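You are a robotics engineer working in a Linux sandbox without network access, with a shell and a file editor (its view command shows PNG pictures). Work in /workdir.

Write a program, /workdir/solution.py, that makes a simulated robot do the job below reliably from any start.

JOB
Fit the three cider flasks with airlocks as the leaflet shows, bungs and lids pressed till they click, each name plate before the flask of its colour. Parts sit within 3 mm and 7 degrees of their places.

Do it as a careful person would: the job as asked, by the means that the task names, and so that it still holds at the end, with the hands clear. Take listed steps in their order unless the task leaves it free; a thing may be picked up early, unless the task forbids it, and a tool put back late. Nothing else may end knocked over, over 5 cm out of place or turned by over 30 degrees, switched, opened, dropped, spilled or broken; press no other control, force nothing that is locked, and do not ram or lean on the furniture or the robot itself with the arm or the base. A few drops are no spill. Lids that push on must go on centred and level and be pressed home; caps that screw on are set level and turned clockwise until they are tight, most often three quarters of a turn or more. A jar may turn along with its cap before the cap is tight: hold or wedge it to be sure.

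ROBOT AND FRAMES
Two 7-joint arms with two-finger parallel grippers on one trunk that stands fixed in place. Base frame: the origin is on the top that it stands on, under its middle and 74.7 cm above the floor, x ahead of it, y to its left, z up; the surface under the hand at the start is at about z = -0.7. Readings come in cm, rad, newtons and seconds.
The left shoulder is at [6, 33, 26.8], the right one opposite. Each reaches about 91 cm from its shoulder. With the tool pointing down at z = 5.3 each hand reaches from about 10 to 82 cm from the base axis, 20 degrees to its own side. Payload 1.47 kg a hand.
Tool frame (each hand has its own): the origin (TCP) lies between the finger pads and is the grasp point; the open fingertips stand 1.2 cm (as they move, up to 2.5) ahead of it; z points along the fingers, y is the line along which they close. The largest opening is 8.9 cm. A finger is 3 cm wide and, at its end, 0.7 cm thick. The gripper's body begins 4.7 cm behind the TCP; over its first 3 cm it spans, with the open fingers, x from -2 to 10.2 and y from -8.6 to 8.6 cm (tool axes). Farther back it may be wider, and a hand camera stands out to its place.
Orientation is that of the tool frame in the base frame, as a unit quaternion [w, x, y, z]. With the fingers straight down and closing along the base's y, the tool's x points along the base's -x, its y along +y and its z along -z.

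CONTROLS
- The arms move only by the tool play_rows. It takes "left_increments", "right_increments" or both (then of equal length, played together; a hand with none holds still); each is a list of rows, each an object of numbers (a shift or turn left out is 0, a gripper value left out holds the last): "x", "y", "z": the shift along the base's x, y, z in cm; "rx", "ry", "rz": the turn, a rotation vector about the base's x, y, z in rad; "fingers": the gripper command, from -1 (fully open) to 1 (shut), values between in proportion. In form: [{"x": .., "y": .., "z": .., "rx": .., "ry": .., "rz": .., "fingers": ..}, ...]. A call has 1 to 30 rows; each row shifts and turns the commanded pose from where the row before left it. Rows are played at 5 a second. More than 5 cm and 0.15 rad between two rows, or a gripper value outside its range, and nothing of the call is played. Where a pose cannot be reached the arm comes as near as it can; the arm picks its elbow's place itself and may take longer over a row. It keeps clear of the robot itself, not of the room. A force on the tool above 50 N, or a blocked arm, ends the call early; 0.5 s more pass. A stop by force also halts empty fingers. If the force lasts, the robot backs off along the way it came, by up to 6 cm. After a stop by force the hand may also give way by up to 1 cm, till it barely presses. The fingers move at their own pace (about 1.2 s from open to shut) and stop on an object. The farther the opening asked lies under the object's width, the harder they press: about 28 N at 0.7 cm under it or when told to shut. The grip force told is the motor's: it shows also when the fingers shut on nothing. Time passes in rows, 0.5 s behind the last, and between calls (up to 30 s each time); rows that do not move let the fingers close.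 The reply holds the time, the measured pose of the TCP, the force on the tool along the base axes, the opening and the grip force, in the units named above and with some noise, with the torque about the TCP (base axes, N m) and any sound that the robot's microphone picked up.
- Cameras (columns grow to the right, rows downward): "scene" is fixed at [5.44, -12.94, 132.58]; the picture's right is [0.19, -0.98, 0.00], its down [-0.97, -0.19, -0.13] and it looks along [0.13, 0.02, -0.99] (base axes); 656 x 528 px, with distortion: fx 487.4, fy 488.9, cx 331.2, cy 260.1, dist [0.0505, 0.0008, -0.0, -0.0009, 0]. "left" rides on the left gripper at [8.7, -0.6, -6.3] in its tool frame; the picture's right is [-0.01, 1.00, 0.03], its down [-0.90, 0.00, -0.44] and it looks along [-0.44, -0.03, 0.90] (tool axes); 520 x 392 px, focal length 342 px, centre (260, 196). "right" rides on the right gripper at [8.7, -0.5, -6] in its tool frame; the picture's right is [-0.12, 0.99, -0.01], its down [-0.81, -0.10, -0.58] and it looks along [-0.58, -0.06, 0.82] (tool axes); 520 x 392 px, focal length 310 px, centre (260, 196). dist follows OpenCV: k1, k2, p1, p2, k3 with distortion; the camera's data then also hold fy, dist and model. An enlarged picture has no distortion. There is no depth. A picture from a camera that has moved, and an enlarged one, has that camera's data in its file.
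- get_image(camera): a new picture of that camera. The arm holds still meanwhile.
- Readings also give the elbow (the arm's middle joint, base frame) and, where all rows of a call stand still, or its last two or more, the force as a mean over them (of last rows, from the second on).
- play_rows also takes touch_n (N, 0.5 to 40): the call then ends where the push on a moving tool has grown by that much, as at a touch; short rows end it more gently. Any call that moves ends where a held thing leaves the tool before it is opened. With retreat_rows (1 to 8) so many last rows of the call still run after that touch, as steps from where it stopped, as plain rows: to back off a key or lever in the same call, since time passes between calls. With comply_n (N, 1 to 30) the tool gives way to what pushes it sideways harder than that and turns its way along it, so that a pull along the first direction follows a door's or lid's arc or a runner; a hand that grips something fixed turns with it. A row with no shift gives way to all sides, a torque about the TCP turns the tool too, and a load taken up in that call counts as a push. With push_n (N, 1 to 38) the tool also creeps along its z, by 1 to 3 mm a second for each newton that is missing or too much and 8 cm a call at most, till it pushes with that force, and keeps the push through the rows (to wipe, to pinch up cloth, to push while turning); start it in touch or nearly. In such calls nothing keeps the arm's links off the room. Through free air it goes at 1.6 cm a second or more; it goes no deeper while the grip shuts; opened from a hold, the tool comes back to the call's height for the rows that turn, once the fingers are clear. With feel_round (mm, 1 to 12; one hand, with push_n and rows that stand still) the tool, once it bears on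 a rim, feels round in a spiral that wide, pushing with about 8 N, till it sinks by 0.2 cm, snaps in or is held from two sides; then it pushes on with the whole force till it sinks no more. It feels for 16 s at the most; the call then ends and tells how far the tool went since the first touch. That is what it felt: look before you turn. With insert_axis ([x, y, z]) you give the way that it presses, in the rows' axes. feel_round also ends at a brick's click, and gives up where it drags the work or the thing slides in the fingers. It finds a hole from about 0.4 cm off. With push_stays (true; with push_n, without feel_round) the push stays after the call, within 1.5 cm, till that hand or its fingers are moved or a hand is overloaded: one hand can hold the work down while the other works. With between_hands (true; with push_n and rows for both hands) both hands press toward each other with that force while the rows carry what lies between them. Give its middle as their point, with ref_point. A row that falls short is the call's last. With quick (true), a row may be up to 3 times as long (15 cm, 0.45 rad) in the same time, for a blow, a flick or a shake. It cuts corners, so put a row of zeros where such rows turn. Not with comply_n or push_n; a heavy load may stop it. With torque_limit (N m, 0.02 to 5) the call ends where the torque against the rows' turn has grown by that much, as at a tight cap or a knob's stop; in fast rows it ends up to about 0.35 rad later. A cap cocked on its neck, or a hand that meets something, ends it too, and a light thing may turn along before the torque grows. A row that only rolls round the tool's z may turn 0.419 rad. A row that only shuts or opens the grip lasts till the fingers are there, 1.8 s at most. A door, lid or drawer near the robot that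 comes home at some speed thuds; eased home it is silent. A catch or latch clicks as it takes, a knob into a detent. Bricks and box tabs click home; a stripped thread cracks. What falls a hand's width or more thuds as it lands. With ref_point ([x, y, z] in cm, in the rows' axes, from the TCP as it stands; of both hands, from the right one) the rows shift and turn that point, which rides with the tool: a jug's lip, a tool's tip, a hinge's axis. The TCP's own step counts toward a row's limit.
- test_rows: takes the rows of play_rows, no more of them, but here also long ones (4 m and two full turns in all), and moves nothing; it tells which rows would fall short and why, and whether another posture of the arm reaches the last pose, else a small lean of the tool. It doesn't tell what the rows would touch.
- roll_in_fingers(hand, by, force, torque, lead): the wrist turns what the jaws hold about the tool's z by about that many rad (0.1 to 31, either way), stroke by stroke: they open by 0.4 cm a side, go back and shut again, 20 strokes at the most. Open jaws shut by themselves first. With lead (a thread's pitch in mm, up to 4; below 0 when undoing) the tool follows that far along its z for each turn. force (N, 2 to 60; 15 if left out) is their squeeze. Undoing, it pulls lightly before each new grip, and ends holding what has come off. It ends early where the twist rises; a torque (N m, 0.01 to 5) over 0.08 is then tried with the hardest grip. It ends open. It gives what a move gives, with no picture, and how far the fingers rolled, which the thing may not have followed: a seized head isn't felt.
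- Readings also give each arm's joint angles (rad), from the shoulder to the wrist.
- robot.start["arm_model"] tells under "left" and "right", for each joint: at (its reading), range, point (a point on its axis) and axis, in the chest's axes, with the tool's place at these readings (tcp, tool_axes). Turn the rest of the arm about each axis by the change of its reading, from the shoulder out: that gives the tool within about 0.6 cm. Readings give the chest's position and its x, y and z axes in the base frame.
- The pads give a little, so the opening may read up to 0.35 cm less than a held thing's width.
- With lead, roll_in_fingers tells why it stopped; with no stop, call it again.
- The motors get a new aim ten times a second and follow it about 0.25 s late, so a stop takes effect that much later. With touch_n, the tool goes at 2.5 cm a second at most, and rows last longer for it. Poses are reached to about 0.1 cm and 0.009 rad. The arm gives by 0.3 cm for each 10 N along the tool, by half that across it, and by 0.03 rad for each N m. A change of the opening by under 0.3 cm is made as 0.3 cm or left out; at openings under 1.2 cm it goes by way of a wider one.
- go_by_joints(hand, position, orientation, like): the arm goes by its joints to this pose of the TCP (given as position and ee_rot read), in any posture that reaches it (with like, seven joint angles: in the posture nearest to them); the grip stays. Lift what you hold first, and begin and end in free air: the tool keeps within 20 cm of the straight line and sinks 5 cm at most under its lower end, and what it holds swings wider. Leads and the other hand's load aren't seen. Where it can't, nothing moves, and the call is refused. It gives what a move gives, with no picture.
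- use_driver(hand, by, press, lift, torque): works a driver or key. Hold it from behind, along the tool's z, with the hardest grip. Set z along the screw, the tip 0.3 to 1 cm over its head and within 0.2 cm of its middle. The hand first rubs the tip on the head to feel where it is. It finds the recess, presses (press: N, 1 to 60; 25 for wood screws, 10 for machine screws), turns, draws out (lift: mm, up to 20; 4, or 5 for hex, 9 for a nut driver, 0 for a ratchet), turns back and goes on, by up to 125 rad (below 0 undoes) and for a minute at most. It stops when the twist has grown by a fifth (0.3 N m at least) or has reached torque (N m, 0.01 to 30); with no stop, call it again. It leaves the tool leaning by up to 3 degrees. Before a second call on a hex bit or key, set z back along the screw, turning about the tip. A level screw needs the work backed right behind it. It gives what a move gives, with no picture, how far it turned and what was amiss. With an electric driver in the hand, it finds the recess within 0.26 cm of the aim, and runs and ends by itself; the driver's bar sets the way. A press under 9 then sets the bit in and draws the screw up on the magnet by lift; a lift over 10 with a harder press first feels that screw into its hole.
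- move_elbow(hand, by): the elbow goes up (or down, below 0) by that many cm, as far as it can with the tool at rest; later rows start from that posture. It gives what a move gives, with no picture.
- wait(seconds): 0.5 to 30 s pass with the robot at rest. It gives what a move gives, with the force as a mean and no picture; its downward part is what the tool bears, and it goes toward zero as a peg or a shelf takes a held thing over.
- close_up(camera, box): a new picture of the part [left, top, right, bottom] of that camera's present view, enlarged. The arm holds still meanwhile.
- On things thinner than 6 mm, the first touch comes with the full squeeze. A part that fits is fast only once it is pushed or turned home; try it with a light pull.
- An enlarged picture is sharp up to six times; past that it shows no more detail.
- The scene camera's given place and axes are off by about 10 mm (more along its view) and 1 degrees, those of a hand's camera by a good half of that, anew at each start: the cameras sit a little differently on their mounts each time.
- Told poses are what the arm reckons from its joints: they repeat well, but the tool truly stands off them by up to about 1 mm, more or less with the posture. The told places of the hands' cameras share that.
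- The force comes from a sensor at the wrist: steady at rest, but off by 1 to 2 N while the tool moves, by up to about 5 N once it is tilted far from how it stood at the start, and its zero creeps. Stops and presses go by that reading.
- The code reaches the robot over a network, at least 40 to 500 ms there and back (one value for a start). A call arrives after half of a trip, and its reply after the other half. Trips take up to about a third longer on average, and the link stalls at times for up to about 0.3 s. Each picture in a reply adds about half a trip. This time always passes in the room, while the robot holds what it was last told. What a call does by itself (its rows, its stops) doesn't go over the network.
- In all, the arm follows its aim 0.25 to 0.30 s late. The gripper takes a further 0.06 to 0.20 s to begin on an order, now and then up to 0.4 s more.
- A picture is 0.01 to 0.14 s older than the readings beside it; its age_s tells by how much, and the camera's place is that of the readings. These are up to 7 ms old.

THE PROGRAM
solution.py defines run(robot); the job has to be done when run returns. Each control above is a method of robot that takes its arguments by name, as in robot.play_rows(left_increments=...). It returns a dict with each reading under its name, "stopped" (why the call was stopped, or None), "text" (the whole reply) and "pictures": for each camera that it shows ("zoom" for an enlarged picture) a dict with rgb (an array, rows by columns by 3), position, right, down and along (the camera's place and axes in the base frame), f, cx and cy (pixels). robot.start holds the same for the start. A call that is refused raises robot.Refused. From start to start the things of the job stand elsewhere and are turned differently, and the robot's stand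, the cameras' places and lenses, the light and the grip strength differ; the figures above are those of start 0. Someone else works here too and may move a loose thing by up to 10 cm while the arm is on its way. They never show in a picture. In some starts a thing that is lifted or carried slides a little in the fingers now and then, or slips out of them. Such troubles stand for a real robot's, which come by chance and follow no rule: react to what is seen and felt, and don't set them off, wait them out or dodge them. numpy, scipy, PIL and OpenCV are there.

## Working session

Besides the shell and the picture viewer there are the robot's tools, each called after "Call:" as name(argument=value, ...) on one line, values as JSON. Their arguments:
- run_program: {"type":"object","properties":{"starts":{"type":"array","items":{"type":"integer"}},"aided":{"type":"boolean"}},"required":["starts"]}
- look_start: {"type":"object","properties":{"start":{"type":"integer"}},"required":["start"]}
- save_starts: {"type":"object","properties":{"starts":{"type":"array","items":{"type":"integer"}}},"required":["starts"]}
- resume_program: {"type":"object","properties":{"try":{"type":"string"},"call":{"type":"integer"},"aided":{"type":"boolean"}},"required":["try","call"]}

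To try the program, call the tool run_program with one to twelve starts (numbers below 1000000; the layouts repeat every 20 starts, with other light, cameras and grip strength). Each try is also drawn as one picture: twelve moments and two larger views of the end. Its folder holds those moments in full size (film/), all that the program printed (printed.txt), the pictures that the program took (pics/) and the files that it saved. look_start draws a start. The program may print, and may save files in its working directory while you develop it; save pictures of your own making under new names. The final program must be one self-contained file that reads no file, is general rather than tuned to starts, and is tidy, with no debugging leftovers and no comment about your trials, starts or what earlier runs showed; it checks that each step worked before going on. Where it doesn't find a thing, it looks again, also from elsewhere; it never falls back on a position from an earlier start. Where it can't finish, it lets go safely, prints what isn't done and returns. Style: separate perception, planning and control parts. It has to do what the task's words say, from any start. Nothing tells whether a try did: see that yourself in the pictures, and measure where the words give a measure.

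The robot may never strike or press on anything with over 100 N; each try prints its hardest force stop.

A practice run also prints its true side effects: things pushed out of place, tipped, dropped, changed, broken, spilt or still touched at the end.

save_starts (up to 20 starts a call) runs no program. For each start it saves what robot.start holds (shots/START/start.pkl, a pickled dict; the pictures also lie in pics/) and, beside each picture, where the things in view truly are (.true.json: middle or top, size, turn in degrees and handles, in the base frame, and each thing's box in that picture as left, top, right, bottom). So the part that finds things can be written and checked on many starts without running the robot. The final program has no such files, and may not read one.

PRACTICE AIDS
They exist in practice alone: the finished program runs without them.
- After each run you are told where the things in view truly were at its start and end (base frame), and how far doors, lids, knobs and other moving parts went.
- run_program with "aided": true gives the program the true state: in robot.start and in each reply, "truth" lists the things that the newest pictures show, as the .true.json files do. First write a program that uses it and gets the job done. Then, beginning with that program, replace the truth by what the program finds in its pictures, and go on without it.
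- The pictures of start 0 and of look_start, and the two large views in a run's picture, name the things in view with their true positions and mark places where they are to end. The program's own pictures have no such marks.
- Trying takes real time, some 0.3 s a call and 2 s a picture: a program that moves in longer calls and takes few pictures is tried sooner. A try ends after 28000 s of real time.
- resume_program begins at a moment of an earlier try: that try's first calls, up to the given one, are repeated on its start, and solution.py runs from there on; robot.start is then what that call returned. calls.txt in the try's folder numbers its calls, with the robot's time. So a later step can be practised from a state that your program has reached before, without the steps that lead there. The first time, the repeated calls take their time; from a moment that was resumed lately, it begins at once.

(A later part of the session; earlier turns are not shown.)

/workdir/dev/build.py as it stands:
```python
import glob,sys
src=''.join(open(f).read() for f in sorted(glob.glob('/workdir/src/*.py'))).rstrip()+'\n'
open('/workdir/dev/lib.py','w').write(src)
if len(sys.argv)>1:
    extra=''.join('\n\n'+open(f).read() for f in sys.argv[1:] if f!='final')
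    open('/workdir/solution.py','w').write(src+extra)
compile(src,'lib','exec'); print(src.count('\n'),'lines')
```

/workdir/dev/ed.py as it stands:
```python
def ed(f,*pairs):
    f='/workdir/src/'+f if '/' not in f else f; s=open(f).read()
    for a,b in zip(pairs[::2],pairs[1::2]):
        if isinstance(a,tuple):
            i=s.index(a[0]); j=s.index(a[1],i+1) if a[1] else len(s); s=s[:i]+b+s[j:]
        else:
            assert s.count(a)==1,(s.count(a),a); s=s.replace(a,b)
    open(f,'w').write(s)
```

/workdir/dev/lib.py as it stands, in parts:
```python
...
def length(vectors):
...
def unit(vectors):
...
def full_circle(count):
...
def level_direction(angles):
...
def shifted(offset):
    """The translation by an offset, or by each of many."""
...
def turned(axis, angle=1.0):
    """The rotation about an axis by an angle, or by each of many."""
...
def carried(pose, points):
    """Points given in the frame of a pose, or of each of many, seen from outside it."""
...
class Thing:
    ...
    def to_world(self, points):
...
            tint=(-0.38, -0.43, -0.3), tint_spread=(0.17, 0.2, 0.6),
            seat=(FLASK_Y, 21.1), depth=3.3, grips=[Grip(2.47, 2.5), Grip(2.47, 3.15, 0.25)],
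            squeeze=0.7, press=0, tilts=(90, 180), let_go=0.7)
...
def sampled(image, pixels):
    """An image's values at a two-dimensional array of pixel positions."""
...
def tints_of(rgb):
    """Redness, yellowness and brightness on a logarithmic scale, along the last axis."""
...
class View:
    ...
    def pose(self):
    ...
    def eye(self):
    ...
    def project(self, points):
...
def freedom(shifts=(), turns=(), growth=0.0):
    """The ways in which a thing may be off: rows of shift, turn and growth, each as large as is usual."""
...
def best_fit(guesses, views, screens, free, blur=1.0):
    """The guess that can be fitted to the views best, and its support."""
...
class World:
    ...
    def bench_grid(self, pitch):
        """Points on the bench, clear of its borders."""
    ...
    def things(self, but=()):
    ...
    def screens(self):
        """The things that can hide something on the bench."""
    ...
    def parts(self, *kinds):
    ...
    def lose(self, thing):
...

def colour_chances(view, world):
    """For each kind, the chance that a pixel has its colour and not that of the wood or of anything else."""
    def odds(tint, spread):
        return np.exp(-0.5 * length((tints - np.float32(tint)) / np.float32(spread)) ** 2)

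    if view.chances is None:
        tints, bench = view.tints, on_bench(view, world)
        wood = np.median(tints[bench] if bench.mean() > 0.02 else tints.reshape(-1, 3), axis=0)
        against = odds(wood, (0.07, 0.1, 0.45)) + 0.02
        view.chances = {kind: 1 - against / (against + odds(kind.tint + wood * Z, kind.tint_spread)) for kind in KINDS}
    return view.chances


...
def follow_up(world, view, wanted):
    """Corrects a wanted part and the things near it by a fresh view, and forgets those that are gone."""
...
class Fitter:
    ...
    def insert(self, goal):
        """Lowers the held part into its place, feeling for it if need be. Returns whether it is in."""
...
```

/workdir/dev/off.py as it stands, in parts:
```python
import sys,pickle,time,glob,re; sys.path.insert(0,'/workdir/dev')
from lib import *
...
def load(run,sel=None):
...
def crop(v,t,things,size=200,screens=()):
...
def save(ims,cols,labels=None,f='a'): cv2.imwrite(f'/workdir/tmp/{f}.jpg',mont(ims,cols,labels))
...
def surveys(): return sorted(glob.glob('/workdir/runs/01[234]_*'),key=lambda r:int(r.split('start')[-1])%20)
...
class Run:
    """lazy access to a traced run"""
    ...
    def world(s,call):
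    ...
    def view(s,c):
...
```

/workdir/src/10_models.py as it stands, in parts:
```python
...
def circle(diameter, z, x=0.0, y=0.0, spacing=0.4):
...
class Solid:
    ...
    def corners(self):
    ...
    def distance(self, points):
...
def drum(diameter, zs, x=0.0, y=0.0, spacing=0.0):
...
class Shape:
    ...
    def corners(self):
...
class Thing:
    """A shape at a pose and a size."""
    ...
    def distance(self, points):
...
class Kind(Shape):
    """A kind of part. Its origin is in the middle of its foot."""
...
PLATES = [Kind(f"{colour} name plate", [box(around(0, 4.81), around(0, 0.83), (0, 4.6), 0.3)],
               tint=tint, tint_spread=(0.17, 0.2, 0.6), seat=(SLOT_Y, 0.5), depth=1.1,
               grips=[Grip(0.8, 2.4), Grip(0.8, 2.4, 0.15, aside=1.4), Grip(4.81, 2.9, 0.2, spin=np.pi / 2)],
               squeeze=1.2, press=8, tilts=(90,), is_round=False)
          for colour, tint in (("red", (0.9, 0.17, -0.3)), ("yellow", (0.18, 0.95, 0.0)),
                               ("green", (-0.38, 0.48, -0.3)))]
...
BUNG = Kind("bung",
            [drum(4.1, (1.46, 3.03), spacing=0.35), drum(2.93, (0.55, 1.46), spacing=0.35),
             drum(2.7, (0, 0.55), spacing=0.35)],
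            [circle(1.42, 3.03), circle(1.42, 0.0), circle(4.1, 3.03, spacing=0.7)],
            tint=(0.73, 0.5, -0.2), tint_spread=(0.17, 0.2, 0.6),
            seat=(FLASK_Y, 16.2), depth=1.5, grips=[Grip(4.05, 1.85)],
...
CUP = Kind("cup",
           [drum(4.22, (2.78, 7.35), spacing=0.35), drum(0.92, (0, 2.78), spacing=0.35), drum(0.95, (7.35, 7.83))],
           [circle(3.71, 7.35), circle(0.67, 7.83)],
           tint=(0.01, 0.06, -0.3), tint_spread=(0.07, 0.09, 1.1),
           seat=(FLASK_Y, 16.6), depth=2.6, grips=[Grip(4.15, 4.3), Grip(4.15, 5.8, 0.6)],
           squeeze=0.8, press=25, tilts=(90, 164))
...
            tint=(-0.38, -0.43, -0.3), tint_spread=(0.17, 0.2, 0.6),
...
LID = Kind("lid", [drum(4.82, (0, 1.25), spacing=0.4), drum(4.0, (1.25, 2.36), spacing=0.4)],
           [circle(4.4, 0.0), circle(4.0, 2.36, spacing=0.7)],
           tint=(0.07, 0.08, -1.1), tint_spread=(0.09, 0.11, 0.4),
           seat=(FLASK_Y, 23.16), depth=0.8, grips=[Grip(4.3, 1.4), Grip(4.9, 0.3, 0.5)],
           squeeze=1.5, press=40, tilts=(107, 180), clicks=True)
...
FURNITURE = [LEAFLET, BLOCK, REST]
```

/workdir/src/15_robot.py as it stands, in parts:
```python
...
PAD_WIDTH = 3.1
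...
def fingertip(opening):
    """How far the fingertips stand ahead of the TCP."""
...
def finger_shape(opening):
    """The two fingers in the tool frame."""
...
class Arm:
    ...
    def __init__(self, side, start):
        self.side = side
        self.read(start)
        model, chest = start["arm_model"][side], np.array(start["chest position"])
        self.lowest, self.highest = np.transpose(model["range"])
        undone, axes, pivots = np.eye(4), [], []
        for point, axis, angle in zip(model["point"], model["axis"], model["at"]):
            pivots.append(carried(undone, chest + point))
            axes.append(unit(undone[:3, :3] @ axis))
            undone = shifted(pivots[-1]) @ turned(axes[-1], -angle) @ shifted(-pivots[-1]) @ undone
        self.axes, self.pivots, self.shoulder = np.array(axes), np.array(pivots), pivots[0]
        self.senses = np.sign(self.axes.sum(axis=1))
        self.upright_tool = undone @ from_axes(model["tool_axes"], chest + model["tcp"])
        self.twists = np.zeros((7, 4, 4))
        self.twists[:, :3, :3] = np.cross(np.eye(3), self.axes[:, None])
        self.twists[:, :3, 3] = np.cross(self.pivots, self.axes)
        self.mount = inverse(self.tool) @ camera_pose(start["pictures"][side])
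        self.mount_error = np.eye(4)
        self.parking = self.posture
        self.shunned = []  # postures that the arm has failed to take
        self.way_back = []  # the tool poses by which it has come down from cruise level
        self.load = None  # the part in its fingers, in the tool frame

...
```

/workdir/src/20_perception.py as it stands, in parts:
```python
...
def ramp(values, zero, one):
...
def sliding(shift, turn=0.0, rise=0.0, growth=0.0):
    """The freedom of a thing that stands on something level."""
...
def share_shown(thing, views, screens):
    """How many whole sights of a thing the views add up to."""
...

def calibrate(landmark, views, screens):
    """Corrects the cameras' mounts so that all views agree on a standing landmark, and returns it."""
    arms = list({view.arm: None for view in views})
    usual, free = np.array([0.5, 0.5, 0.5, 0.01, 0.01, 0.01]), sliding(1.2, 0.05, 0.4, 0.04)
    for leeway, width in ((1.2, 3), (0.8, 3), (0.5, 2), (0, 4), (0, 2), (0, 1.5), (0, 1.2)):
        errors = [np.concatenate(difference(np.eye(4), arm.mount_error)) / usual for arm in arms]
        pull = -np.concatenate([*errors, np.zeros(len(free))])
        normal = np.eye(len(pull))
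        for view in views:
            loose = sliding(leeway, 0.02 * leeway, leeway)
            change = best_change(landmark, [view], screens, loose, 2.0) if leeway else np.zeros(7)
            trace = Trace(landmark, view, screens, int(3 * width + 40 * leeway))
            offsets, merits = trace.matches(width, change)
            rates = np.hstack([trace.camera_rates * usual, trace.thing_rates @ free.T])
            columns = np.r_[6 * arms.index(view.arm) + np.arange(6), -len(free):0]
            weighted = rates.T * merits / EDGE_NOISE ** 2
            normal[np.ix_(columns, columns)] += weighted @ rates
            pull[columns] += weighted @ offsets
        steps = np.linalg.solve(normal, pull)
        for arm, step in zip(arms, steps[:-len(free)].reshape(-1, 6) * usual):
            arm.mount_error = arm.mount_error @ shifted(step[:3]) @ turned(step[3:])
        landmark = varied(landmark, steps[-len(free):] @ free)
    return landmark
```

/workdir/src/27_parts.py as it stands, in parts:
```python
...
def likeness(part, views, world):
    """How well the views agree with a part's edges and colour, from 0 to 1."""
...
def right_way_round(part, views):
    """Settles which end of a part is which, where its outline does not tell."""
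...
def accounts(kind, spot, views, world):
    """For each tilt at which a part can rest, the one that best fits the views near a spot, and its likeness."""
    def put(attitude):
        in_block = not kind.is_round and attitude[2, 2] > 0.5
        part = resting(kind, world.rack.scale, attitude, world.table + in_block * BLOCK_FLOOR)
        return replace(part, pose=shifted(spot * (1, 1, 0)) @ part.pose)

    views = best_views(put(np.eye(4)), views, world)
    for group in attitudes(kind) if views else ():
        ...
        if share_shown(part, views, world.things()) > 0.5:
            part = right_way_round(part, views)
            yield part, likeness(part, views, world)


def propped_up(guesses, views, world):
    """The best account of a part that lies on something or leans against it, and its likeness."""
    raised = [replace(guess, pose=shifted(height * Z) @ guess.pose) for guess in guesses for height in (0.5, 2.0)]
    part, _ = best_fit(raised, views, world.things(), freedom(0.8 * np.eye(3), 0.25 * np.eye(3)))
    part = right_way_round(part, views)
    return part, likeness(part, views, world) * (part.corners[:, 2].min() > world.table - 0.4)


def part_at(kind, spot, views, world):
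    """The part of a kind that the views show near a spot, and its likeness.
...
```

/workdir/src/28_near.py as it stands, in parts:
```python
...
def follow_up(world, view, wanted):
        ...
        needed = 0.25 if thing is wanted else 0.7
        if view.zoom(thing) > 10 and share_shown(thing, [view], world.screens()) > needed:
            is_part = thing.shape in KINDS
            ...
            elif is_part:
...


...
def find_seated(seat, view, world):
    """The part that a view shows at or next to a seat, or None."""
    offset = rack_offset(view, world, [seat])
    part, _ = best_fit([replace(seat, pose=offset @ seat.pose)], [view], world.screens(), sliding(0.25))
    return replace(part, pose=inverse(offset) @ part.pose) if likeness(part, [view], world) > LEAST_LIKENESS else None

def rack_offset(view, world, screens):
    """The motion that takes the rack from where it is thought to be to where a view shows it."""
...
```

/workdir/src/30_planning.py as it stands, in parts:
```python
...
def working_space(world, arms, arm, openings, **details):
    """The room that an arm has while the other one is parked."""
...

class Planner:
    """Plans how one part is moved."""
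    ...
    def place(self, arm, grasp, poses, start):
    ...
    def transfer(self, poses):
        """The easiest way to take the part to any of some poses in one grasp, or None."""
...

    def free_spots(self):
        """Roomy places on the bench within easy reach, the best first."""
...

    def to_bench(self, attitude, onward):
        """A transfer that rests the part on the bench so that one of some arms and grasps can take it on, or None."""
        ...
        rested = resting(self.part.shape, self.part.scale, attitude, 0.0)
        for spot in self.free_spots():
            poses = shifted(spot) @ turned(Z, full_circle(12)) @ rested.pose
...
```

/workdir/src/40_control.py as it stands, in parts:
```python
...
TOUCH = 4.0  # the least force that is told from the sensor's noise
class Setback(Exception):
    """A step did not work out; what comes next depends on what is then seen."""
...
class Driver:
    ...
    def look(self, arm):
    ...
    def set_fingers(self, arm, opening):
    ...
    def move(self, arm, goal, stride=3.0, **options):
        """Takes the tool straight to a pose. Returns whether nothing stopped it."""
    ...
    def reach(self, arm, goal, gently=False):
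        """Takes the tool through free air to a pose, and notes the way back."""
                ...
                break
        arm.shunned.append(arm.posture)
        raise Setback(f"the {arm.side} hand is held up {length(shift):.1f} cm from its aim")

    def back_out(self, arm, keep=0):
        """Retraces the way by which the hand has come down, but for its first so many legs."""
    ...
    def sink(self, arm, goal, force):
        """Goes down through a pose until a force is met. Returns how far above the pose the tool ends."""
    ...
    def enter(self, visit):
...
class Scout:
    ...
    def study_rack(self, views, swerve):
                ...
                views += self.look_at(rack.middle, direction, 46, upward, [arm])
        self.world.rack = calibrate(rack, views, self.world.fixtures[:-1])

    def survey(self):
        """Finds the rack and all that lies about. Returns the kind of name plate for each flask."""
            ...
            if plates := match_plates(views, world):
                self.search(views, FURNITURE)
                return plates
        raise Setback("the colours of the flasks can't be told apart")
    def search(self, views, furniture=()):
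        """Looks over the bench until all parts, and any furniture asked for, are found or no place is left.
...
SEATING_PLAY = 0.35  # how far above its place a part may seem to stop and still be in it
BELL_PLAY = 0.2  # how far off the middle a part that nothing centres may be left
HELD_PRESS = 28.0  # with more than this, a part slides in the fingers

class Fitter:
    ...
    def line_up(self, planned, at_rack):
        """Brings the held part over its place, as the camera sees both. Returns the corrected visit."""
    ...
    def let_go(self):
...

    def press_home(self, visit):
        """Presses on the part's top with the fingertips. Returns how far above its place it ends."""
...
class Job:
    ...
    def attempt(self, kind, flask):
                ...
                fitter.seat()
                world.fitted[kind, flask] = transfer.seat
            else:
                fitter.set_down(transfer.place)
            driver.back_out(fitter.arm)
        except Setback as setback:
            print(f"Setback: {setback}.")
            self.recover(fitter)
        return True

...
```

```bash
cd /workdir && sed -i "65s/'''))/''')/" tmp/e.py && python tmp/e.py && python dev/build.py && python tmp/t8.py | grep -v "^    \[0\.[0-9 ]* [01]\." && python dev/near_test.py 021 018 | sed 's/ lost0//g; s/ z[+-]0.0//g; s/ [01]s//g' | grep -v "^5[789]\|^6[34]\|^[67].. lid"
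```

```text
2197 lines
[468, 470] [[31.5, -53.0, 2.3]]
    [(0, 0.25), (90, 0.66)]
    [ 31.16 -53.03   1.88] 98 0.6841059337766001 0.7000696461732586
[662, 664] [[31.5, -53.0, 2.3]]
    [(0, 0.25), (90, 0.64)]
    [ 31.14 -52.96   1.83] 101 0.6891426286380639 0.7054906103426326
[397, 468, 470] [[31.5, -53.0, 2.3]]
    [(0, 0.21), (90, 0.67)]
    [ 31.17 -53.01   1.86] 101 0.6899786203451324 0.7074333397912881
[460] [[31.0, -53.0, 2.3]]
    [(0, 0.32), (90, 0.68)]
    [ 31.33 -53.05   1.52] 90 0.6751942217085447 0.6874999039237244
[551] [[31.5, -53.0, 2.3]]
    [(0, 0.33), (90, 0.6)]
    [ 30.87 -52.96   1.09] 94 0.6167939078054318 0.6332623005958898
[468, 470] [(0, 0.47), (90, 0.09)] [ 35.76 -58.65   3.04] 15 0.57
[662, 664] [(0, 0.52), (90, 0.11)] [ 35.39 -58.39   2.65] 2 0.51
[551] [(0, 0.26), (90, 0.16)] [ 36.02 -58.89   1.61] 15 0.0
[553] [(0, 0.31), (90, 0.2)] [ 35.4  -58.87   2.8 ] 12 0.55
[659] [(0, 0.14), (90, 0.13)] [ 35.81 -58.66   2.99] 15 0.5
[669] [(0, 0.45), (90, 0.02)] [ 35.54 -58.61   2.64] 13 0.53

460 yellow | t90 z-0.8 d6.43 l0.68 free0.67 
465 yellow | t0 d0.00 l0.04 free0.04 lost1 
521 red na | t0 d0.28 l0.49 free0.46 | t0 d0.13 l0.49 free0.53 
551 green  | t0 d0.84 l0.26 free0.00 | t16 z-0.1 d1.31 l0.53 free0.53 
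559 green  | t0 d1.02 l0.27 free0.00 | t15 z-0.1 d1.37 l0.54 free0.54 
567 green  | t14 z+0.6 d1.54 l0.56 free0.56 | t14 d0.09 l0.58 free0.00 
614 yellow | t90 z-0.8 d6.23 l0.67 free0.68 
619 yellow | t90 z-0.8 d6.11 l0.67 free0.69 | t90 d0.05 l0.66 free0.00 
627 yellow | t90 z-0.8 d6.02 l0.67 free0.67 | t90 d0.06 l0.65 free0.00 
651 yellow | t90 z-0.8 d5.97 l0.68 free0.67 | t90 d0.03 l0.65 free0.00 
659 green  | t0 d0.00 l0.10 free0.02 lost1 
669 green  | t0 d0.22 l0.45 free0.52 | t0 d0.02 l0.55 free0.00 
702 green  | t0 d0.14 l0.51 free0.54 | t0 d0.22 l0.60 free0.00 
732 green  | t0 d0.16 l0.60 free0.00 | t0 d0.12 l0.48 free0.58 
764 bung | t0 d0.09 l0.46 free0.54 | t0 d0.04 l0.44 free0.49 
788 bung | t65 d0.20 l0.53 free0.00 | t65 d0.39 l0.51 free0.61 
813 bung | t180 d0.33 l0.33 free0.44 | t179 z+0.3 d0.51 l0.45 free0.45 
837 bung | t90 d0.23 l0.41 free0.42 | t90 d0.15 l0.40 free0.44 
865 cup | t90 d0.12 l0.48 free0.56 | t90 d0.07 l0.47 free0.53 
900 cup | t0 d0.16 l0.57 free0.00 | t0 d0.05 l0.54 free0.00 
931 cup | t0 d0.00 l0.07 free0.18 lost1 
1038 cup | t0 d0.00 l0.08 free0.20 lost1 
1044 cup | t0 z+1.8 d7.15 l0.27 free0.30 
1050 cup | t6 z+3.3 d3.58 l0.22 free0.22 
1100 bell | t0 d0.07 l0.57 free0.00 | t0 d0.10 l0.57 free0.00 
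1128 bell | t0 d0.02 l0.58 free0.00 | t0 d0.10 l0.61 free0.00 
1204 bell | t90 d0.33 l0.54 free0.00 | t90 d4.26 l0.51 free0.52 
1213 bell | t90 d0.08 l0.52 free0.56 | t90 d0.06 l0.53 free0.00 
1254 bell | t90 d0.14 l0.50 free0.56 | t90 d0.10 l0.54 free0.00 
30 yellow | t0 d0.10 l0.44 free0.41 
85 green  | t0 d0.43 l0.52 free0.53 
114 bung | t0 d0.05 l0.56 free0.00 
138 bung | t0 d0.11 l0.55 free0.00 
153 bung | t0 d0.00 l0.00 free0.04 lost1 
212 bung | t65 z+0.4 d2.87 l0.54 free0.55 
262 bung | t0 d1.35 l0.57 free0.00 
267 bung | t0 d0.06 l0.57 free0.00 
293 bung | t0 d0.01 l0.48 free0.54 
321 cup | t0 d0.12 l0.41 free0.45 
349 cup | t0 d0.36 l0.55 free0.00 
376 cup | t0 d0.08 l0.61 free0.00 
406 bell | t0 d0.03 l0.50 free0.62 
429 bell | t0 d0.07 l0.46 free0.00 
452 bell | t0 d0.10 l0.47 free0.59 
475 lid | t0 d0.03 l0.54 free0.00 
495 lid | t180 d5.96 l0.31 free0.00 
```

```bash
cd /workdir && cat > tmp/e.py <<'E'
import sys; sys.path.insert(0,'/workdir/dev')
from ed import ed
ed('27_parts.py',('def propped_up(','    part = right_way_round(part, views)\n    return part, likeness'),'''def propped_up(guesses, views, world):
    """The best account of a part that lies askew on something or leans against it, and its likeness.

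    Its height is left as guessed unless there are several views.
    """
    rise = 0.8 * (len(views) > 1)
    raised = [replace(guess, pose=shifted(height * Z) @ guess.pose) for guess in guesses for height in {0, 2 * rise}]
    part, _ = best_fit(raised, views, world.things(), freedom([0.8 * X, 0.8 * Y, rise * Z], 0.25 * np.eye(3)))
''')
E
python tmp/e.py && python dev/build.py && python dev/near_test.py 021 | sed 's/ lost0//g; s/ z[+-]0.0//g; s/ [01]s//g' | grep "green\|bung"; cat > tmp/t9.py <<'E'
import sys; sys.path.insert(0,'/workdir/dev')
from off import *
R=Run('021'); ims=[]; labs=[]
for c in (1204,1206,1213,1215,1254,1256):
    w=R.world(c); v=R.view(c); p=min(w.parts(BELL),key=lambda p:length(p.middle-(53.7,4.1,.7))); follow_up(w,v,p)
    rings=np.multiply.outer((0.4, 1.1), level_direction(full_circle(16)))
    facing = unit(v.eye - p.middle) @ p.pose[:3, 2]
    m,r=np.median(tints_of(sampled(v.rgb, v.project(p.to_world(rings + BELL.height * (facing > 0) * Z))))[...,2],axis=1)
    ims.append(crop(v,p,[p],200)); labs.append(f'{c} {facing:.2f} {r-m:.2f}')
save(ims,6,labs)
E
python tmp/t9.py
```

```text
2201 lines
551 green  | t17 d1.11 l0.48 free0.48 | t17 d0.49 l0.50 free0.52 
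559 green  | t10 d1.05 l0.37 free0.37 | t16 d1.19 l0.52 free0.52 
567 green  | t0 d0.84 l0.27 free0.35 | t16 d1.35 l0.52 free0.52 
575 green  | t10 d0.89 l0.39 free0.39 | t15 d1.27 l0.53 free0.53 
583 green  | t0 d0.92 l0.27 free0.33 | t15 d1.31 l0.53 free0.53 
591 green  | t0 d0.91 l0.27 free0.33 | t16 d1.36 l0.52 free0.52 
659 green  | t0 d0.00 l0.10 free0.05 lost1 
669 green  | t0 d0.22 l0.45 free0.54 | t0 d0.02 l0.55 free0.00 
702 green  | t0 d0.14 l0.51 free0.53 | t0 d0.22 l0.60 free0.00 
732 green  | t0 d0.16 l0.60 free0.00 | t0 d0.12 l0.48 free0.35 
764 bung | t0 d0.09 l0.46 free0.48 | t0 d0.04 l0.44 free0.44 
788 bung | t65 d0.20 l0.53 free0.00 | t65 d0.39 l0.51 free0.57 
813 bung | t180 d0.33 l0.33 free0.36 | t180 d0.21 l0.30 free0.35 
837 bung | t90 d0.23 l0.41 free0.42 | t90 d0.15 l0.40 free0.44 
```

View /workdir/tmp/a.jpg

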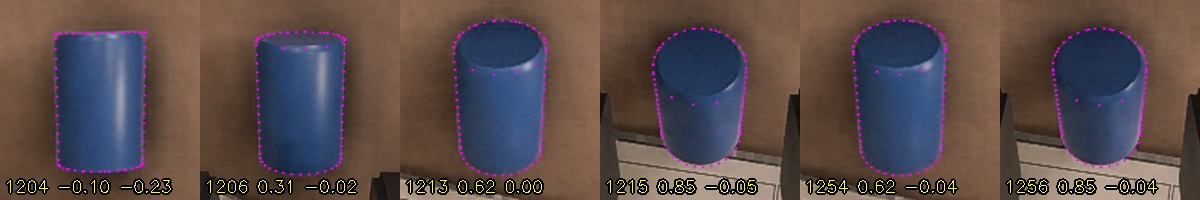

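```bash
cd /workdir && cat > tmp/t10.py <<'E'
import sys; sys.path.insert(0,'/workdir/dev')
from off import *
RK=pickle.load(open('/workdir/data/racks.pkl','rb')); o=[]
for n in range(20):
    L=pickle.load(open(surveys()[n]+'/log.pkl','rb')); T={}
    for l in L['log']:
        for t in l.get('truth') or []: T[t['name'],tuple(np.round(t['centre'][:2]))]=t
    P,s,E=RK[n]; z=np.mean([t['foot_top_z'][0] for t in T.values() if t['name'] in('airlock rest','slotted block','leaflet')])
    zz=np.median([t['foot_top_z'][0] for t in T.values() if 'plate' not in t['name']])
    hb=np.mean([np.diff(t['foot_top_z'])[0] for t in T.values() if t['name']=='airlock bell'])/s
    o.append((P[2,3]-z,P[2,3]-zz,hb))
print(np.array(o).T,np.nanmean(o,0),np.nanstd(o,0))
A,V,T=load('runs/015_start98'); print([(i,v.tag) for i,v in enumerate(V)])
E
python tmp/t10.py; cat dev/x_mech.py | head -50; grep -n "find_seated\|bell" runs/018*/printed.txt | cut -c1-200
```

```text
[[ 0.05 -0.04 -0.04 -0.03  0.08 -0.02 -0.03  0.01 -0.21 -0.2  -0.1  -0.05  0.   -0.42   nan -0.11 -0.   -0.14  0.17 -0.04]
 [ 0.05 -0.04 -0.04 -0.03  0.08 -0.02 -0.03  0.01 -0.21 -0.2  -0.1  -0.05  0.   -0.42 -0.1  -0.11 -0.   -0.14  0.17 -0.04]
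 [ 3.66  3.67  3.66  3.54  3.56  3.59  3.63  3.65  3.55  3.6   3.56  3.57  3.6   3.6   3.59  3.53  3.61  3.58  3.52  3.58]] [-0.06 -0.06  3.59] [0.12 0.12 0.04]
[(0, 'c15'), (1, 'c24'), (2, 'c28'), (3, 'c40'), (4, 'c43'), (5, 'c47'), (6, 'c59'), (7, 'c64'), (8, 'c68'), (9, 'c80'), (10, 'c90'), (11, 'c94'), (12, 'c106'), (13, 'c109'), (14, 'c113'), (15, 'c125'), (16, 'c130'), (17, 'c134'), (18, 'c148'), (19, 'c158'), (20, 'c162'), (21, 'c174'), (22, 'c177'), (23, 'c181'), (24, 'c196'), (25, 'c201'), (26, 'c205'), (27, 'c217'), (28, 'c219'), (29, 'c223'), (30, 'c235'), (31, 'c237'), (32, 'c241'), (33, 'c253'), (34, 'c255'), (35, 'c259'), (36, 'c273'), (37, 'c283'), (38, 'c287'), (39, 'c299'), (40, 'c302'), (41, 'c306'), (42, 'c320'), (43, 'c325'), (44, 'c329')]
def run(robot):
    import sys,pickle; sys.path.insert(0,'/workdir/dev')
    from rec import Rec, watchdog
    watchdog(1500); robot=Rec(robot)
    W=pickle.load(open('/workdir/tmp/w18.pkl','rb')); SH={s.name:s for s in (RACK,BLOCK,REST,LEAFLET,ARM_FOOT,WALL,BUNG,CUP,BELL,LID,*PLATES.values())}
    mk=lambda t:Thing(SH[t[0]],t[1],t[2])
    w=World(mk(W[0]),[mk(t) for t in W[1]],[mk(t) for t in W[2]]); d=Driver(robot,w)
    def say(tag,r,a,ref):
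        s,t=difference(ref,a.tool); txt=r['text']; 
        print(f"   {tag}: t {r['t']:.1f} d {s.round(2)} F {a.force.round(1)} w {a.opening:.2f} g {r[a.side+'_gripper_force']} |",r['stopped'],'|',[k for k in r if not k.startswith(('left','right','chest')) and k not in('t','text','stopped','pictures','truth')])
    try:
        own=lambda a:np.degrees(np.arctan2(*(a.tool[:3,3]-a.shoulder)[1::-1]))*a.senses[0]
        for a in sorted(d.arms,key=lambda a:-a.tool[2,3]): d.travel(a,lookout(a,min(25,own(a)),-12)); a.parking=parking(w,a)
        for kinds in (list(PLATES.values()),[BUNG]*3,[CUP]*3,[BELL]*3,[LID]*3):
            for i,k in enumerate(kinds):
                p=min([p for p in w.loose if p.shape is k],key=lambda p:w.rack.to_local(p.middle)[0]); s=w.seat(k,i)
                T=plan_transfer(w,d.arms,p,replace(s,pose=shifted(k.let_go*Z)@s.pose))
                if not T: print(k.name,i,'no plan'); continue
                a=T.pick.arm; g=T.grasp; print(k.name,i,a.side,'tilt',round(np.degrees(np.arccos(-g.pose[2,2]))),'call',len(robot.calls))
                d.park(d.other(a)); d.travel(a,T.pick.entry_posture); d.set_fingers(a,g.openings[1])
                d.move(a,[T.pick.look,T.pick.above]); r=d.move(a,[T.pick.goal],0.5,touch_n=5); say('down',r,a,T.pick.goal)
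                r=d.set_fingers(a,g.width-(1.5 if k is BUNG else 0.7)); say('grip',r,a,T.pick.goal); w.loose.remove(p)
                r=d.move(a,[T.pick.above],1.0); say('lift',r,a,T.pick.goal); d.move(a,[T.pick.look,T.pick.entry])
                d.travel(a,T.place.entry_posture); off=shifted((0.2*(i==1),0,0)); G=T.place.goal
                d.move(a,[T.place.look,off@T.place.above]); d.move(a,[off@T.place.above]); d.look(a)
                r=d.move(a,[off@shifted(-0.4*Z*(k is not BELL))@G],0.25,touch_n=3); say('touch',r,a,G)
                if k is not BELL:
                    if i==0 or (i==2 and not k.is_round):
                        for n in range(8):
                            r=d.move(a,[shifted(-0.2*Z)@a.tool]); say('step',r,a,G)
                            if a.force[2]>(30 if k.is_round else 8): break
                    elif i==1: r=d.play(a,[{}]*10,push_n=25 if k.is_round else 8,feel_round=5,insert_axis=[0,0,-1]); say('feel',r,a,G)
                    else:
                        for f in (10,20,36): r=d.play(a,[{}]*8,push_n=f); say('push',r,a,G)
                d.look(a)
                r=d.move(a,[shifted(0.03*max(a.force[2],0)*Z)@a.tool]); say('ease',r,a,G)
                r=d.set_fingers(a,g.openings[1]); say('open',r,a,G); w.fitted[k,i]=s
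                d.move(a,[T.place.above,T.place.look]); d.look(a); d.move(a,[T.place.entry])
    except Setback as e: print('SETBACK',e)
    finally: robot.save()
219: 402  726 next_transfer ======== right bell@[20.1   3.91  1.14]/0 w2.6 tilt 0->0 seat True q[ 1.21  0.1  -0.    2.52 -0.    0.53  1.99] q[ 0.31 -0.42  0.    2.29 -0.    1.27  1.96] 
221: 406  732 follow_up bell@[20.12  3.92  1.14]/0 err[ 0.12  0.02 -0.16]/0 share 1.00 like 0.50 losses [] 
228: 424  758 find_seated [ 0.15 -0.   -0.  ] err[ 0.06  0.01 -0.17]/0 
229: 425  759 next_transfer ======== right bell@[51.87 -4.02  1.14]/0 w2.6 tilt 0->0 seat True q[ 0.56  0.5  -0.    1.94 -0.    0.71  1.87] q[ 0.65 -0.28  0.    2.19 -0.    1.23  1.78] 
231: 429  766 follow_up bell@[51.94 -4.02  1.14]/0 err[ 0.14 -0.02 -0.16]/0 share 1.00 like 0.46 losses [] 
238: 447  791 find_seated [ 0.06 -0.03 -0.  ] err[ 0.1  -0.1  -0.17]/0 
239: 448  792 next_transfer ======== right bell@[ 47.49 -73.9    1.14]/0 w2.6 tilt 0->0 seat True q[-0.78  0.59 -0.    1.75 -0.    0.8   1.84] q[-0.07 -0.39  0.    2.27 -0.    1.26  1.85] 
241: 452  799 follow_up bell@[ 47.44 -73.99   1.14]/0 err[-0.06 -0.09 -0.16]/0 share 1.00 like 0.47 losses [] 
248: 470  826 find_seated [ 0.07  0.   -0.  ] err[-0.04 -0.   -0.17]/0 
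numpy/_core/fromnumeric.py:3860: RuntimeWarning: Mean of empty slice.
  return _methods._mean(a, axis=axis, dtype=dtype,
numpy/_core/_methods.py:144: RuntimeWarning: invalid value encountered in scalar divide
  ret = ret.dtype.type(ret / rcount)
```

```bash
cd /workdir && cat > tmp/e.py <<'E'
import sys; sys.path.insert(0,'/workdir/dev')
from ed import ed
ed('10_models.py','BELL = Kind("bell", [drum(2.47, (0, 3.58), spacing=0.25)], [circle(1.9, 0.0), circle(2.47, 3.58, spacing=0.6)],',
'''BELL = Kind("bell", [drum(2.47, (0, 3.42), spacing=0.25), drum(2.2, (3.42, 3.58), spacing=0.25)],
            [circle(1.9, 0.0), circle(2.2, 3.58, spacing=0.6)],''',
'squeeze=0.8, press=25','squeeze=0.8, press=12')
ed('20_perception.py','''def calibrate(landmark, views, screens):
    """Corrects the cameras' mounts so that all views agree on a standing landmark, and returns it."""''',
'''def calibrate(landmark, views, screens, rise=0.4):
    """Corrects the cameras' mounts so that all views agree on a standing landmark, and returns it.

    Its height may be off by about rise.
    """''','sliding(1.2, 0.05, 0.4, 0.04)\n    for leeway','sliding(1.2, 0.05, rise, 0.04)\n    for leeway')
ed('28_near.py','''    offset = rack_offset(view, world, [seat])
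''','''    colour_chances(view, world)
    offset = rack_offset(view, world, [seat])
''')
ed('30_planning.py',('    def free_spots(','    def to_bench('),'',
'for spot in self.free_spots():','for spot in free_spots(self.world.without(self.part), self.arms):',
'class Planner:','''def free_spots(world, arms):
    """Roomy places on the bench within easy reach, the best first."""
    spots = world.bench_grid(4.0).reshape(-1, 3)
    room = np.min([thing.distance(spots) for thing in world.things()] + [length(spots) - 10], axis=0)
    reaches = np.array([length((spots - arm.shoulder)[:, :2]) for arm in arms])
    awkward = ramp(reaches, 60, 85) + ramp(reaches, 35, 15)
    costs = awkward.mean(axis=0) + 2 * awkward.min(axis=0)
    costs += 3 * ramp(room, 14, 4) + length(spots - world.rack.middle) / 60
    for _ in range(8):
        best = spots[np.argmin(costs + 100 * (room < 6))]
        costs[length(spots - best) < 12] = np.inf
        yield best


def bench_visits(world, arms, opening, height):
    """Visits that bring upright fingers to a height over free places on the bench."""
    upright = turned(Z, full_circle(12)) @ turned(Y, np.pi)
    for spot in free_spots(world, arms):
        tools = shifted(spot + (height + fingertip(opening)) * Z) @ upright
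        for arm in sorted(arms, key=lambda arm: length(arm.shoulder - world.rack.middle)):
            if visit := working_space(world, arms, arm, opening).visit(tools, 1.0, arm.posture):
                yield visit


class Planner:''')
ed('40_control.py','''    def survey(self):''','''    def feel_bench(self, views):
        """Finds the height of the bench by touch, and makes the cameras agree with it."""
        driver, world, opening, height = self.driver, self.world, 2.0, 1.2
        for visit in itertools.islice(bench_visits(world, self.arms, opening, height), 3):
            with suppress(Setback):
                driver.set_fingers(visit.arm, opening)
                driver.enter(visit)
                driver.reach(visit.arm, visit.goal, gently=True)
                error = driver.sink(visit.arm, shifted(-height * Z) @ visit.goal, 1.5 * TOUCH)
                driver.back_out(visit.arm)
                if abs(error) < 0.7:
                    for thing in [world.rack, *world.loose]:
                        thing.pose = shifted(error * Z) @ thing.pose
                    world.rack = calibrate(world.rack, views, world.without(None).screens()[1:], rise=0.0)
                    return

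    def survey(self):'''.replace('world.without(None).screens()[1:]','world.screens()'),
'calibrate(rack, views, self.world.fixtures[:-1])','calibrate(rack, views, self.world.screens())',
'''                self.search(views, FURNITURE)
''','''                self.search(list(views), FURNITURE)
                self.feel_bench(views)
''',
'BELL_PLAY = 0.2  # how far off the middle a part that nothing centres may be left\n',
'''SEEN_PLAY = 0.5  # and how far from it it may seem to the camera
CENTRE_PLAY = 0.22  # the same for a part that nothing centres
''',
('    def press_home(','# ====='),'''    def press_home(self):
        """Presses on the part's closed top with the fingertips."""
        driver, arm, part = self.driver, self.arm, self.transfer.seat
        opening, tool = 1.5, arm.tool
        corner = -PAD_WIDTH / 2 * np.clip(tool[2, 0] / 0.2, -1, 1)
        tip = carried(tool, (corner, 0, fingertip(opening)))
        tip[2] = Thing(finger_shape(opening), tool).corners[:, 2].min()
        touching = shifted(part.to_world(self.kind.height * Z) - tip) @ tool
        driver.move(arm, shifted((touching[2, 3] + 1.2 - tool[2, 3]) * Z) @ tool, 1.0)
        arm.way_back[2:] = [arm.tool]
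        driver.set_fingers(arm, opening)
        driver.move(arm, shifted(1.2 * Z) @ touching)
        arm.way_back.append(arm.tool)
        driver.sink(arm, touching, self.kind.press)

    def check_seated(self):
        """Looks whether the part is in its seat; if not, it counts as loose or lost again."""
        seat = self.transfer.seat
        self.driver.back_out(self.arm, keep=1)
        found = find_seated(seat, self.driver.look(self.arm), self.world)
        if not found:
            self.world.lose(seat)
            raise Setback(f"the {self.kind.name} is not where it was left")
        if self.kind.clicks or length(found.middle - seat.middle) > (SEEN_PLAY if self.kind.press else CENTRE_PLAY):
            self.world.loose.append(found)
            raise Setback(f"the {self.kind.name} is not home")

    def seat(self):
        """Puts the part into its seat, and makes sure that it is home: by its click if it has one."""
        def has_clicked():
            return self.kind.clicks and driver.clicks > clicks

        driver, arm = self.driver, self.arm
        driver.enter(self.transfer.place)
        driver.reach(arm, self.transfer.place.above)
        clicks = driver.clicks
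        for _ in range(3):
            driver.back_out(arm, keep=2)
            visit = self.line_up(self.transfer.place, at_rack=True)
            arm.way_back.append(arm.tool)
            if self.insert(visit.goal) or has_clicked():
                break
        else:
            raise Setback(f"the {self.kind.name} does not go into its place")
        if self.kind.press and not has_clicked():
            driver.sink(arm, arm.tool, min(self.kind.press, HELD_PRESS))
        self.let_go()
        if self.kind.clicks and not has_clicked():
            self.press_home()
        if not has_clicked():
            self.check_seated()


''',
'''        except Setback as setback:
            print(f"Setback: {setback}.")
''','''        except Setback as setback:
            print(f"Setback: {setback}.")
            fitter.arm.shunned.append(fitter.arm.posture)
''',
'''                world.fitted[kind, flask] = transfer.seat
''','''                world.fitted[kind, flask] = transfer.seat
                fitter.arm.shunned.clear()
''',
'''        arm.shunned.append(arm.posture)
        raise Setback(f"the {arm.side} hand is held up {''','''        raise Setback(f"the {arm.side} hand is held up {''')
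ed('15_robot.py','# postures that the arm has failed to take','# postures in which a step has lately failed')
E
python tmp/e.py && python dev/build.py && cat > tmp/t11.py <<'E'
import sys; sys.path.insert(0,'/workdir/dev')
from off import *
R=Run('021'); w=R.world(456); w.fitted={}; w.loose=[]
A,V,T=load('runs/015_start98'); ims=[]; labs=[]
for k in A: A[k].mount_error=R.A[k].mount_error
j=2
for kinds in (PLATES,[BUNG]*3,[CUP]*3,[BELL]*3,[LID]*3):
    for i,k in enumerate(kinds):
        v=V[j]; j+=3; s=w.seat(k,i); f=find_seated(s,v,w); off=rack_offset(v,w,[s]); g=f and replace(f,pose=off@f.pose)
        print(k.name,f and f.middle-s.middle,f and round(likeness(g,[v],w),2),round(share_shown(s,[v],w.screens()),2)); w.fitted[k,i]=s; ims.append(crop(v,s,[g or s],200,w.screens()))
save(ims[:12],6)
E
python tmp/t11.py
```

```text
2237 lines
red name plate [-0.02 -0.02  0.  ] 0.61 0.65
yellow name plate [ 0.02  0.01 -0.  ] 0.68 0.65
green name plate [-0.03 -0.03  0.  ] 0.64 0.65
bung [-0.01  0.11  0.  ] 0.52 0.76
bung [-0.05 -0.1   0.  ] 0.59 0.77
bung [-0.03  0.01  0.  ] 0.54 0.77
cup [-0.06  0.17 -0.  ] 0.56 1.0
cup [ 0.04 -0.13 -0.  ] 0.69 1.0
cup [-0.05  0.01  0.  ] 0.72 1.0
bell [-0.05  0.3  -0.  ] 0.5 0.47
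bell [ 0.25  0.11 -0.  ] 0.56 0.47
bell [0.04 0.17 0.  ] 0.54 0.47
lid [-0.05  0.04  0.  ] 0.52 1.0
lid [ 0.07 -0.07  0.  ] 0.48 1.0
lid [ 0.03 -0.02 -0.  ] 0.54 1.0
```

View /workdir/tmp/a.jpg

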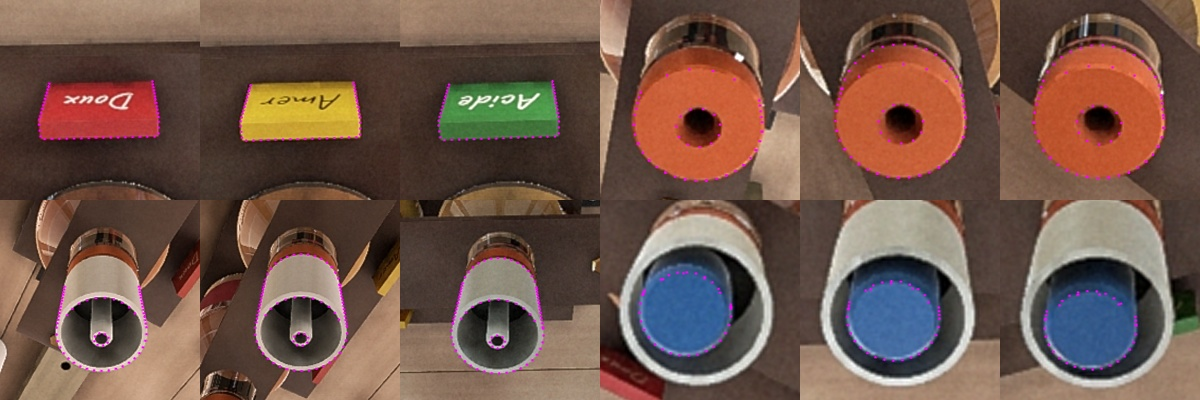

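```bash
cd /workdir; ls; ls dev src; wc -l src/*; cat dev/x_dev.py; cat dev/trace_dev.py; cat dev/dry.py
```

```text
data
dev
pics
runs
shots
solution.py
src
start0
tmp
dev:
__pycache__
ba.py
build.py
dims.py
dry.py
dry2.py
ed.py
find_test.py
flip_test.py
furn_test.py
gbj.py
ims.py
kin0.py
lay.py
lib.py
mock.py
mont.py
near_test.py
off.py
par.sh
plan_test.py
plan_test2.py
prep.py
rec.py
selfdata.py
show.py
tr.sh
trace_dev.py
why.py
x_calib.py
x_dev.py
x_mech.py
x_self.py
x_survey.py
x_toss.py

src:
00_head.py
10_models.py
15_robot.py
20_perception.py
25_finding.py
27_parts.py
28_near.py
30_planning.py
40_control.py
    93 src/00_head.py
   288 src/10_models.py
   201 src/15_robot.py
   267 src/20_perception.py
   188 src/25_finding.py
   222 src/27_parts.py
    71 src/28_near.py
   421 src/30_planning.py
   486 src/40_control.py
  2237 total
_run = run
def run(robot):
    import sys; sys.path.insert(0,'/workdir/dev')
    from rec import Rec, watchdog
    import trace_dev
    watchdog(2700); robot=Rec(robot); trace_dev.install(globals(),robot)
    try: _run(robot)
    finally: robot.save()
"""prints what the program does; G = the program's globals"""
import numpy as np, time, functools, pickle
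def install(G,robot):
    np.set_printoptions(suppress=True,precision=2,linewidth=200)
    Thing,Visit,diff=G['Thing'],G['Visit'],G['difference']
    def fmt(x):
        if isinstance(x,Thing): return f'{x.shape.name}@{x.middle}/{np.degrees(np.arccos(np.clip(x.pose[2,2],-1,1))):.0f}'
        if isinstance(x,G['Arm']): return x.side[0]
        if isinstance(x,Visit): return f'goal{x.goal[:3,3]}'
        if isinstance(x,G['Transfer']): return f"{x.pick.arm.side} {fmt(x.part)} w{x.grasp.width:.1f} tilt {np.degrees(np.arccos(-x.pick.goal[2,2].clip(-1,1))):.0f}->{np.degrees(np.arccos(-x.place.goal[2,2].clip(-1,1))):.0f} seat {bool(x.seat)} q{x.pick.goal_posture} q{x.place.goal_posture}"
        if isinstance(x,G['Shape']): return x.name
        if isinstance(x,np.ndarray): return str(x[:3,3] if x.shape==(4,4) else x)
        if isinstance(x,float): return f'{x:.2f}'
        if isinstance(x,dict): return '{'+', '.join(f'{fmt(k)}:{fmt(v)}' for k,v in x.items())+'}'
        if isinstance(x,(list,tuple)): return '['+' '.join(filter(None,map(fmt,x)))+']'
        return str(x) if isinstance(x,(bool,int,str,np.bool_,type(None))) else ''
    def stamp(): return f'{len(robot.calls):4d} {robot.last["t"]:4.0f}'
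    def wrap(owner,name,show=None):
        f=owner[name] if isinstance(owner,dict) else getattr(owner,name)
        def g(*a,**k):
            t=time.process_time(); r=f(*a,**k); t=time.process_time()-t
            print(stamp(),name,show(r,*a,**k) if show else fmt(r),f'({t:.0f}s)' if t>2 else '',flush=True); return r
        owner.__setitem__(name,g) if isinstance(owner,dict) else setattr(owner,name,g)
    def truth(th):
        T=robot.log[-1].get('truth') or []
        T=[t for t in T if t['name'].endswith(th.shape.name)]
        if not T: return ''
        t=min(T,key=lambda t:np.linalg.norm(t['centre']-th.middle)); return f" err{th.middle-t['centre']}/{t['tilt']}"
    def dump(w,arms):
        s=lambda t:(t.shape.name,t.pose,t.scale)
        robot.worlds[len(robot.calls)]=dict(rack=s(w.rack),loose=[s(t) for t in w.loose],fitted=[(k.name,i) for k,i in w.fitted],mount={a.side:a.mount_error for a in arms})
    robot.worlds={}
    wrap(G,'find_rack'); wrap(G,'match_plates'); wrap(G,'calibrate',lambda r,l,V,s:f'{r.pose[:3,3]} {r.scale:.3f} {G["support"](r,V,s):.2f}')
    wrap(G,'take_stock',lambda r,w,V:f'views {len(V)} missing {[(s.name,w.missing(s)) for s in G["KINDS"]+G["FURNITURE"] if w.missing(s)]} doubt {fmt(r)}')
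    wrap(G,'next_transfer',lambda r,w,arms,seat:(dump(w,arms),f'======== {fmt(r)}')[1])
    wrap(G,'follow_up',lambda r,w,v,p:f'{fmt(p)}{truth(p)} share {G["share_shown"](p,[v],w.screens()):.2f} like {G["likeness"](p,[v],w):.2f} losses {fmt(w.losses)}')
    wrap(G,'find_held',lambda r,p,v:f'moved {(r.middle-p.middle)@v.tool[:3,:3]} {np.degrees(np.linalg.norm(diff(p.pose,r.pose)[1])):.1f}deg{truth(r)}')
    wrap(G,'rack_offset',lambda r,v,w,s:f'{G["carried"](r,s[0].middle)-s[0].middle}')
    wrap(G,'find_seated',lambda r,s,v,w:f'{r and r.middle-s.middle}{r and truth(r)}')
    wrap(G['Scout'],'look_at',lambda r,s,t,*a:f'{t} {[(v.arm.side,v.eye) for v in r]}')
    wrap(G['Driver'],'sink',lambda r,d,a,g,f:f'{f} -> {r:.2f} side {(a.tool-g)[:2,3]} clicks {d.clicks}')
    wrap(G['Driver'],'set_fingers',lambda r,d,a,o:f'{o:.2f} -> {a.opening:.2f} {robot.last[a.side+"_gripper_force"]}')
    for n in ('insert','press_home'): wrap(G['Fitter'],n,lambda r,f,*a:f'{fmt(r)} clicks {f.driver.clicks}')
"""logic test without pictures or physics"""
from mock import *
from rec import Rec, watchdog
import trace_dev
n=int(sys.argv[1]); watchdog(400)
W,A,V=full_world(n); G=lib.__dict__; m=Mock(surveys()[n]); robot=Rec(m)
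G['find_rack']=lambda *a:W.rack; G['calibrate']=lambda r,*a:r; G['match_plates']=lambda *a:PLATES
def ts(w,v):
    if not w.loose and not w.fitted: w.loose+=W.loose
    return {}
G['take_stock']=ts; G['follow_up']=lambda *a:None; G['find_held']=lambda p,v:p; G['rack_offset']=lambda *a:np.eye(4); G['find_seated']=lambda s,*a:s
def sink(d,a,g,f): d.move(a,g); d.clicks+=f>35; return 0.0
Driver.sink=sink; sf=Driver.set_fingers
def fingers(d,a,o):
    grip=sys._getframe(2).f_code.co_name=='take' and len(a.way_back)>1
    m.state[a.side+'_gripper_force']=20*grip; sf(d,a,o+(sys._getframe(2).f_locals['self'].kind.squeeze if grip else 0))
Driver.set_fingers=fingers
trace_dev.install(G,robot); t=time.time(); lib.run(robot); print(len(robot.calls),time.time()-t)
```

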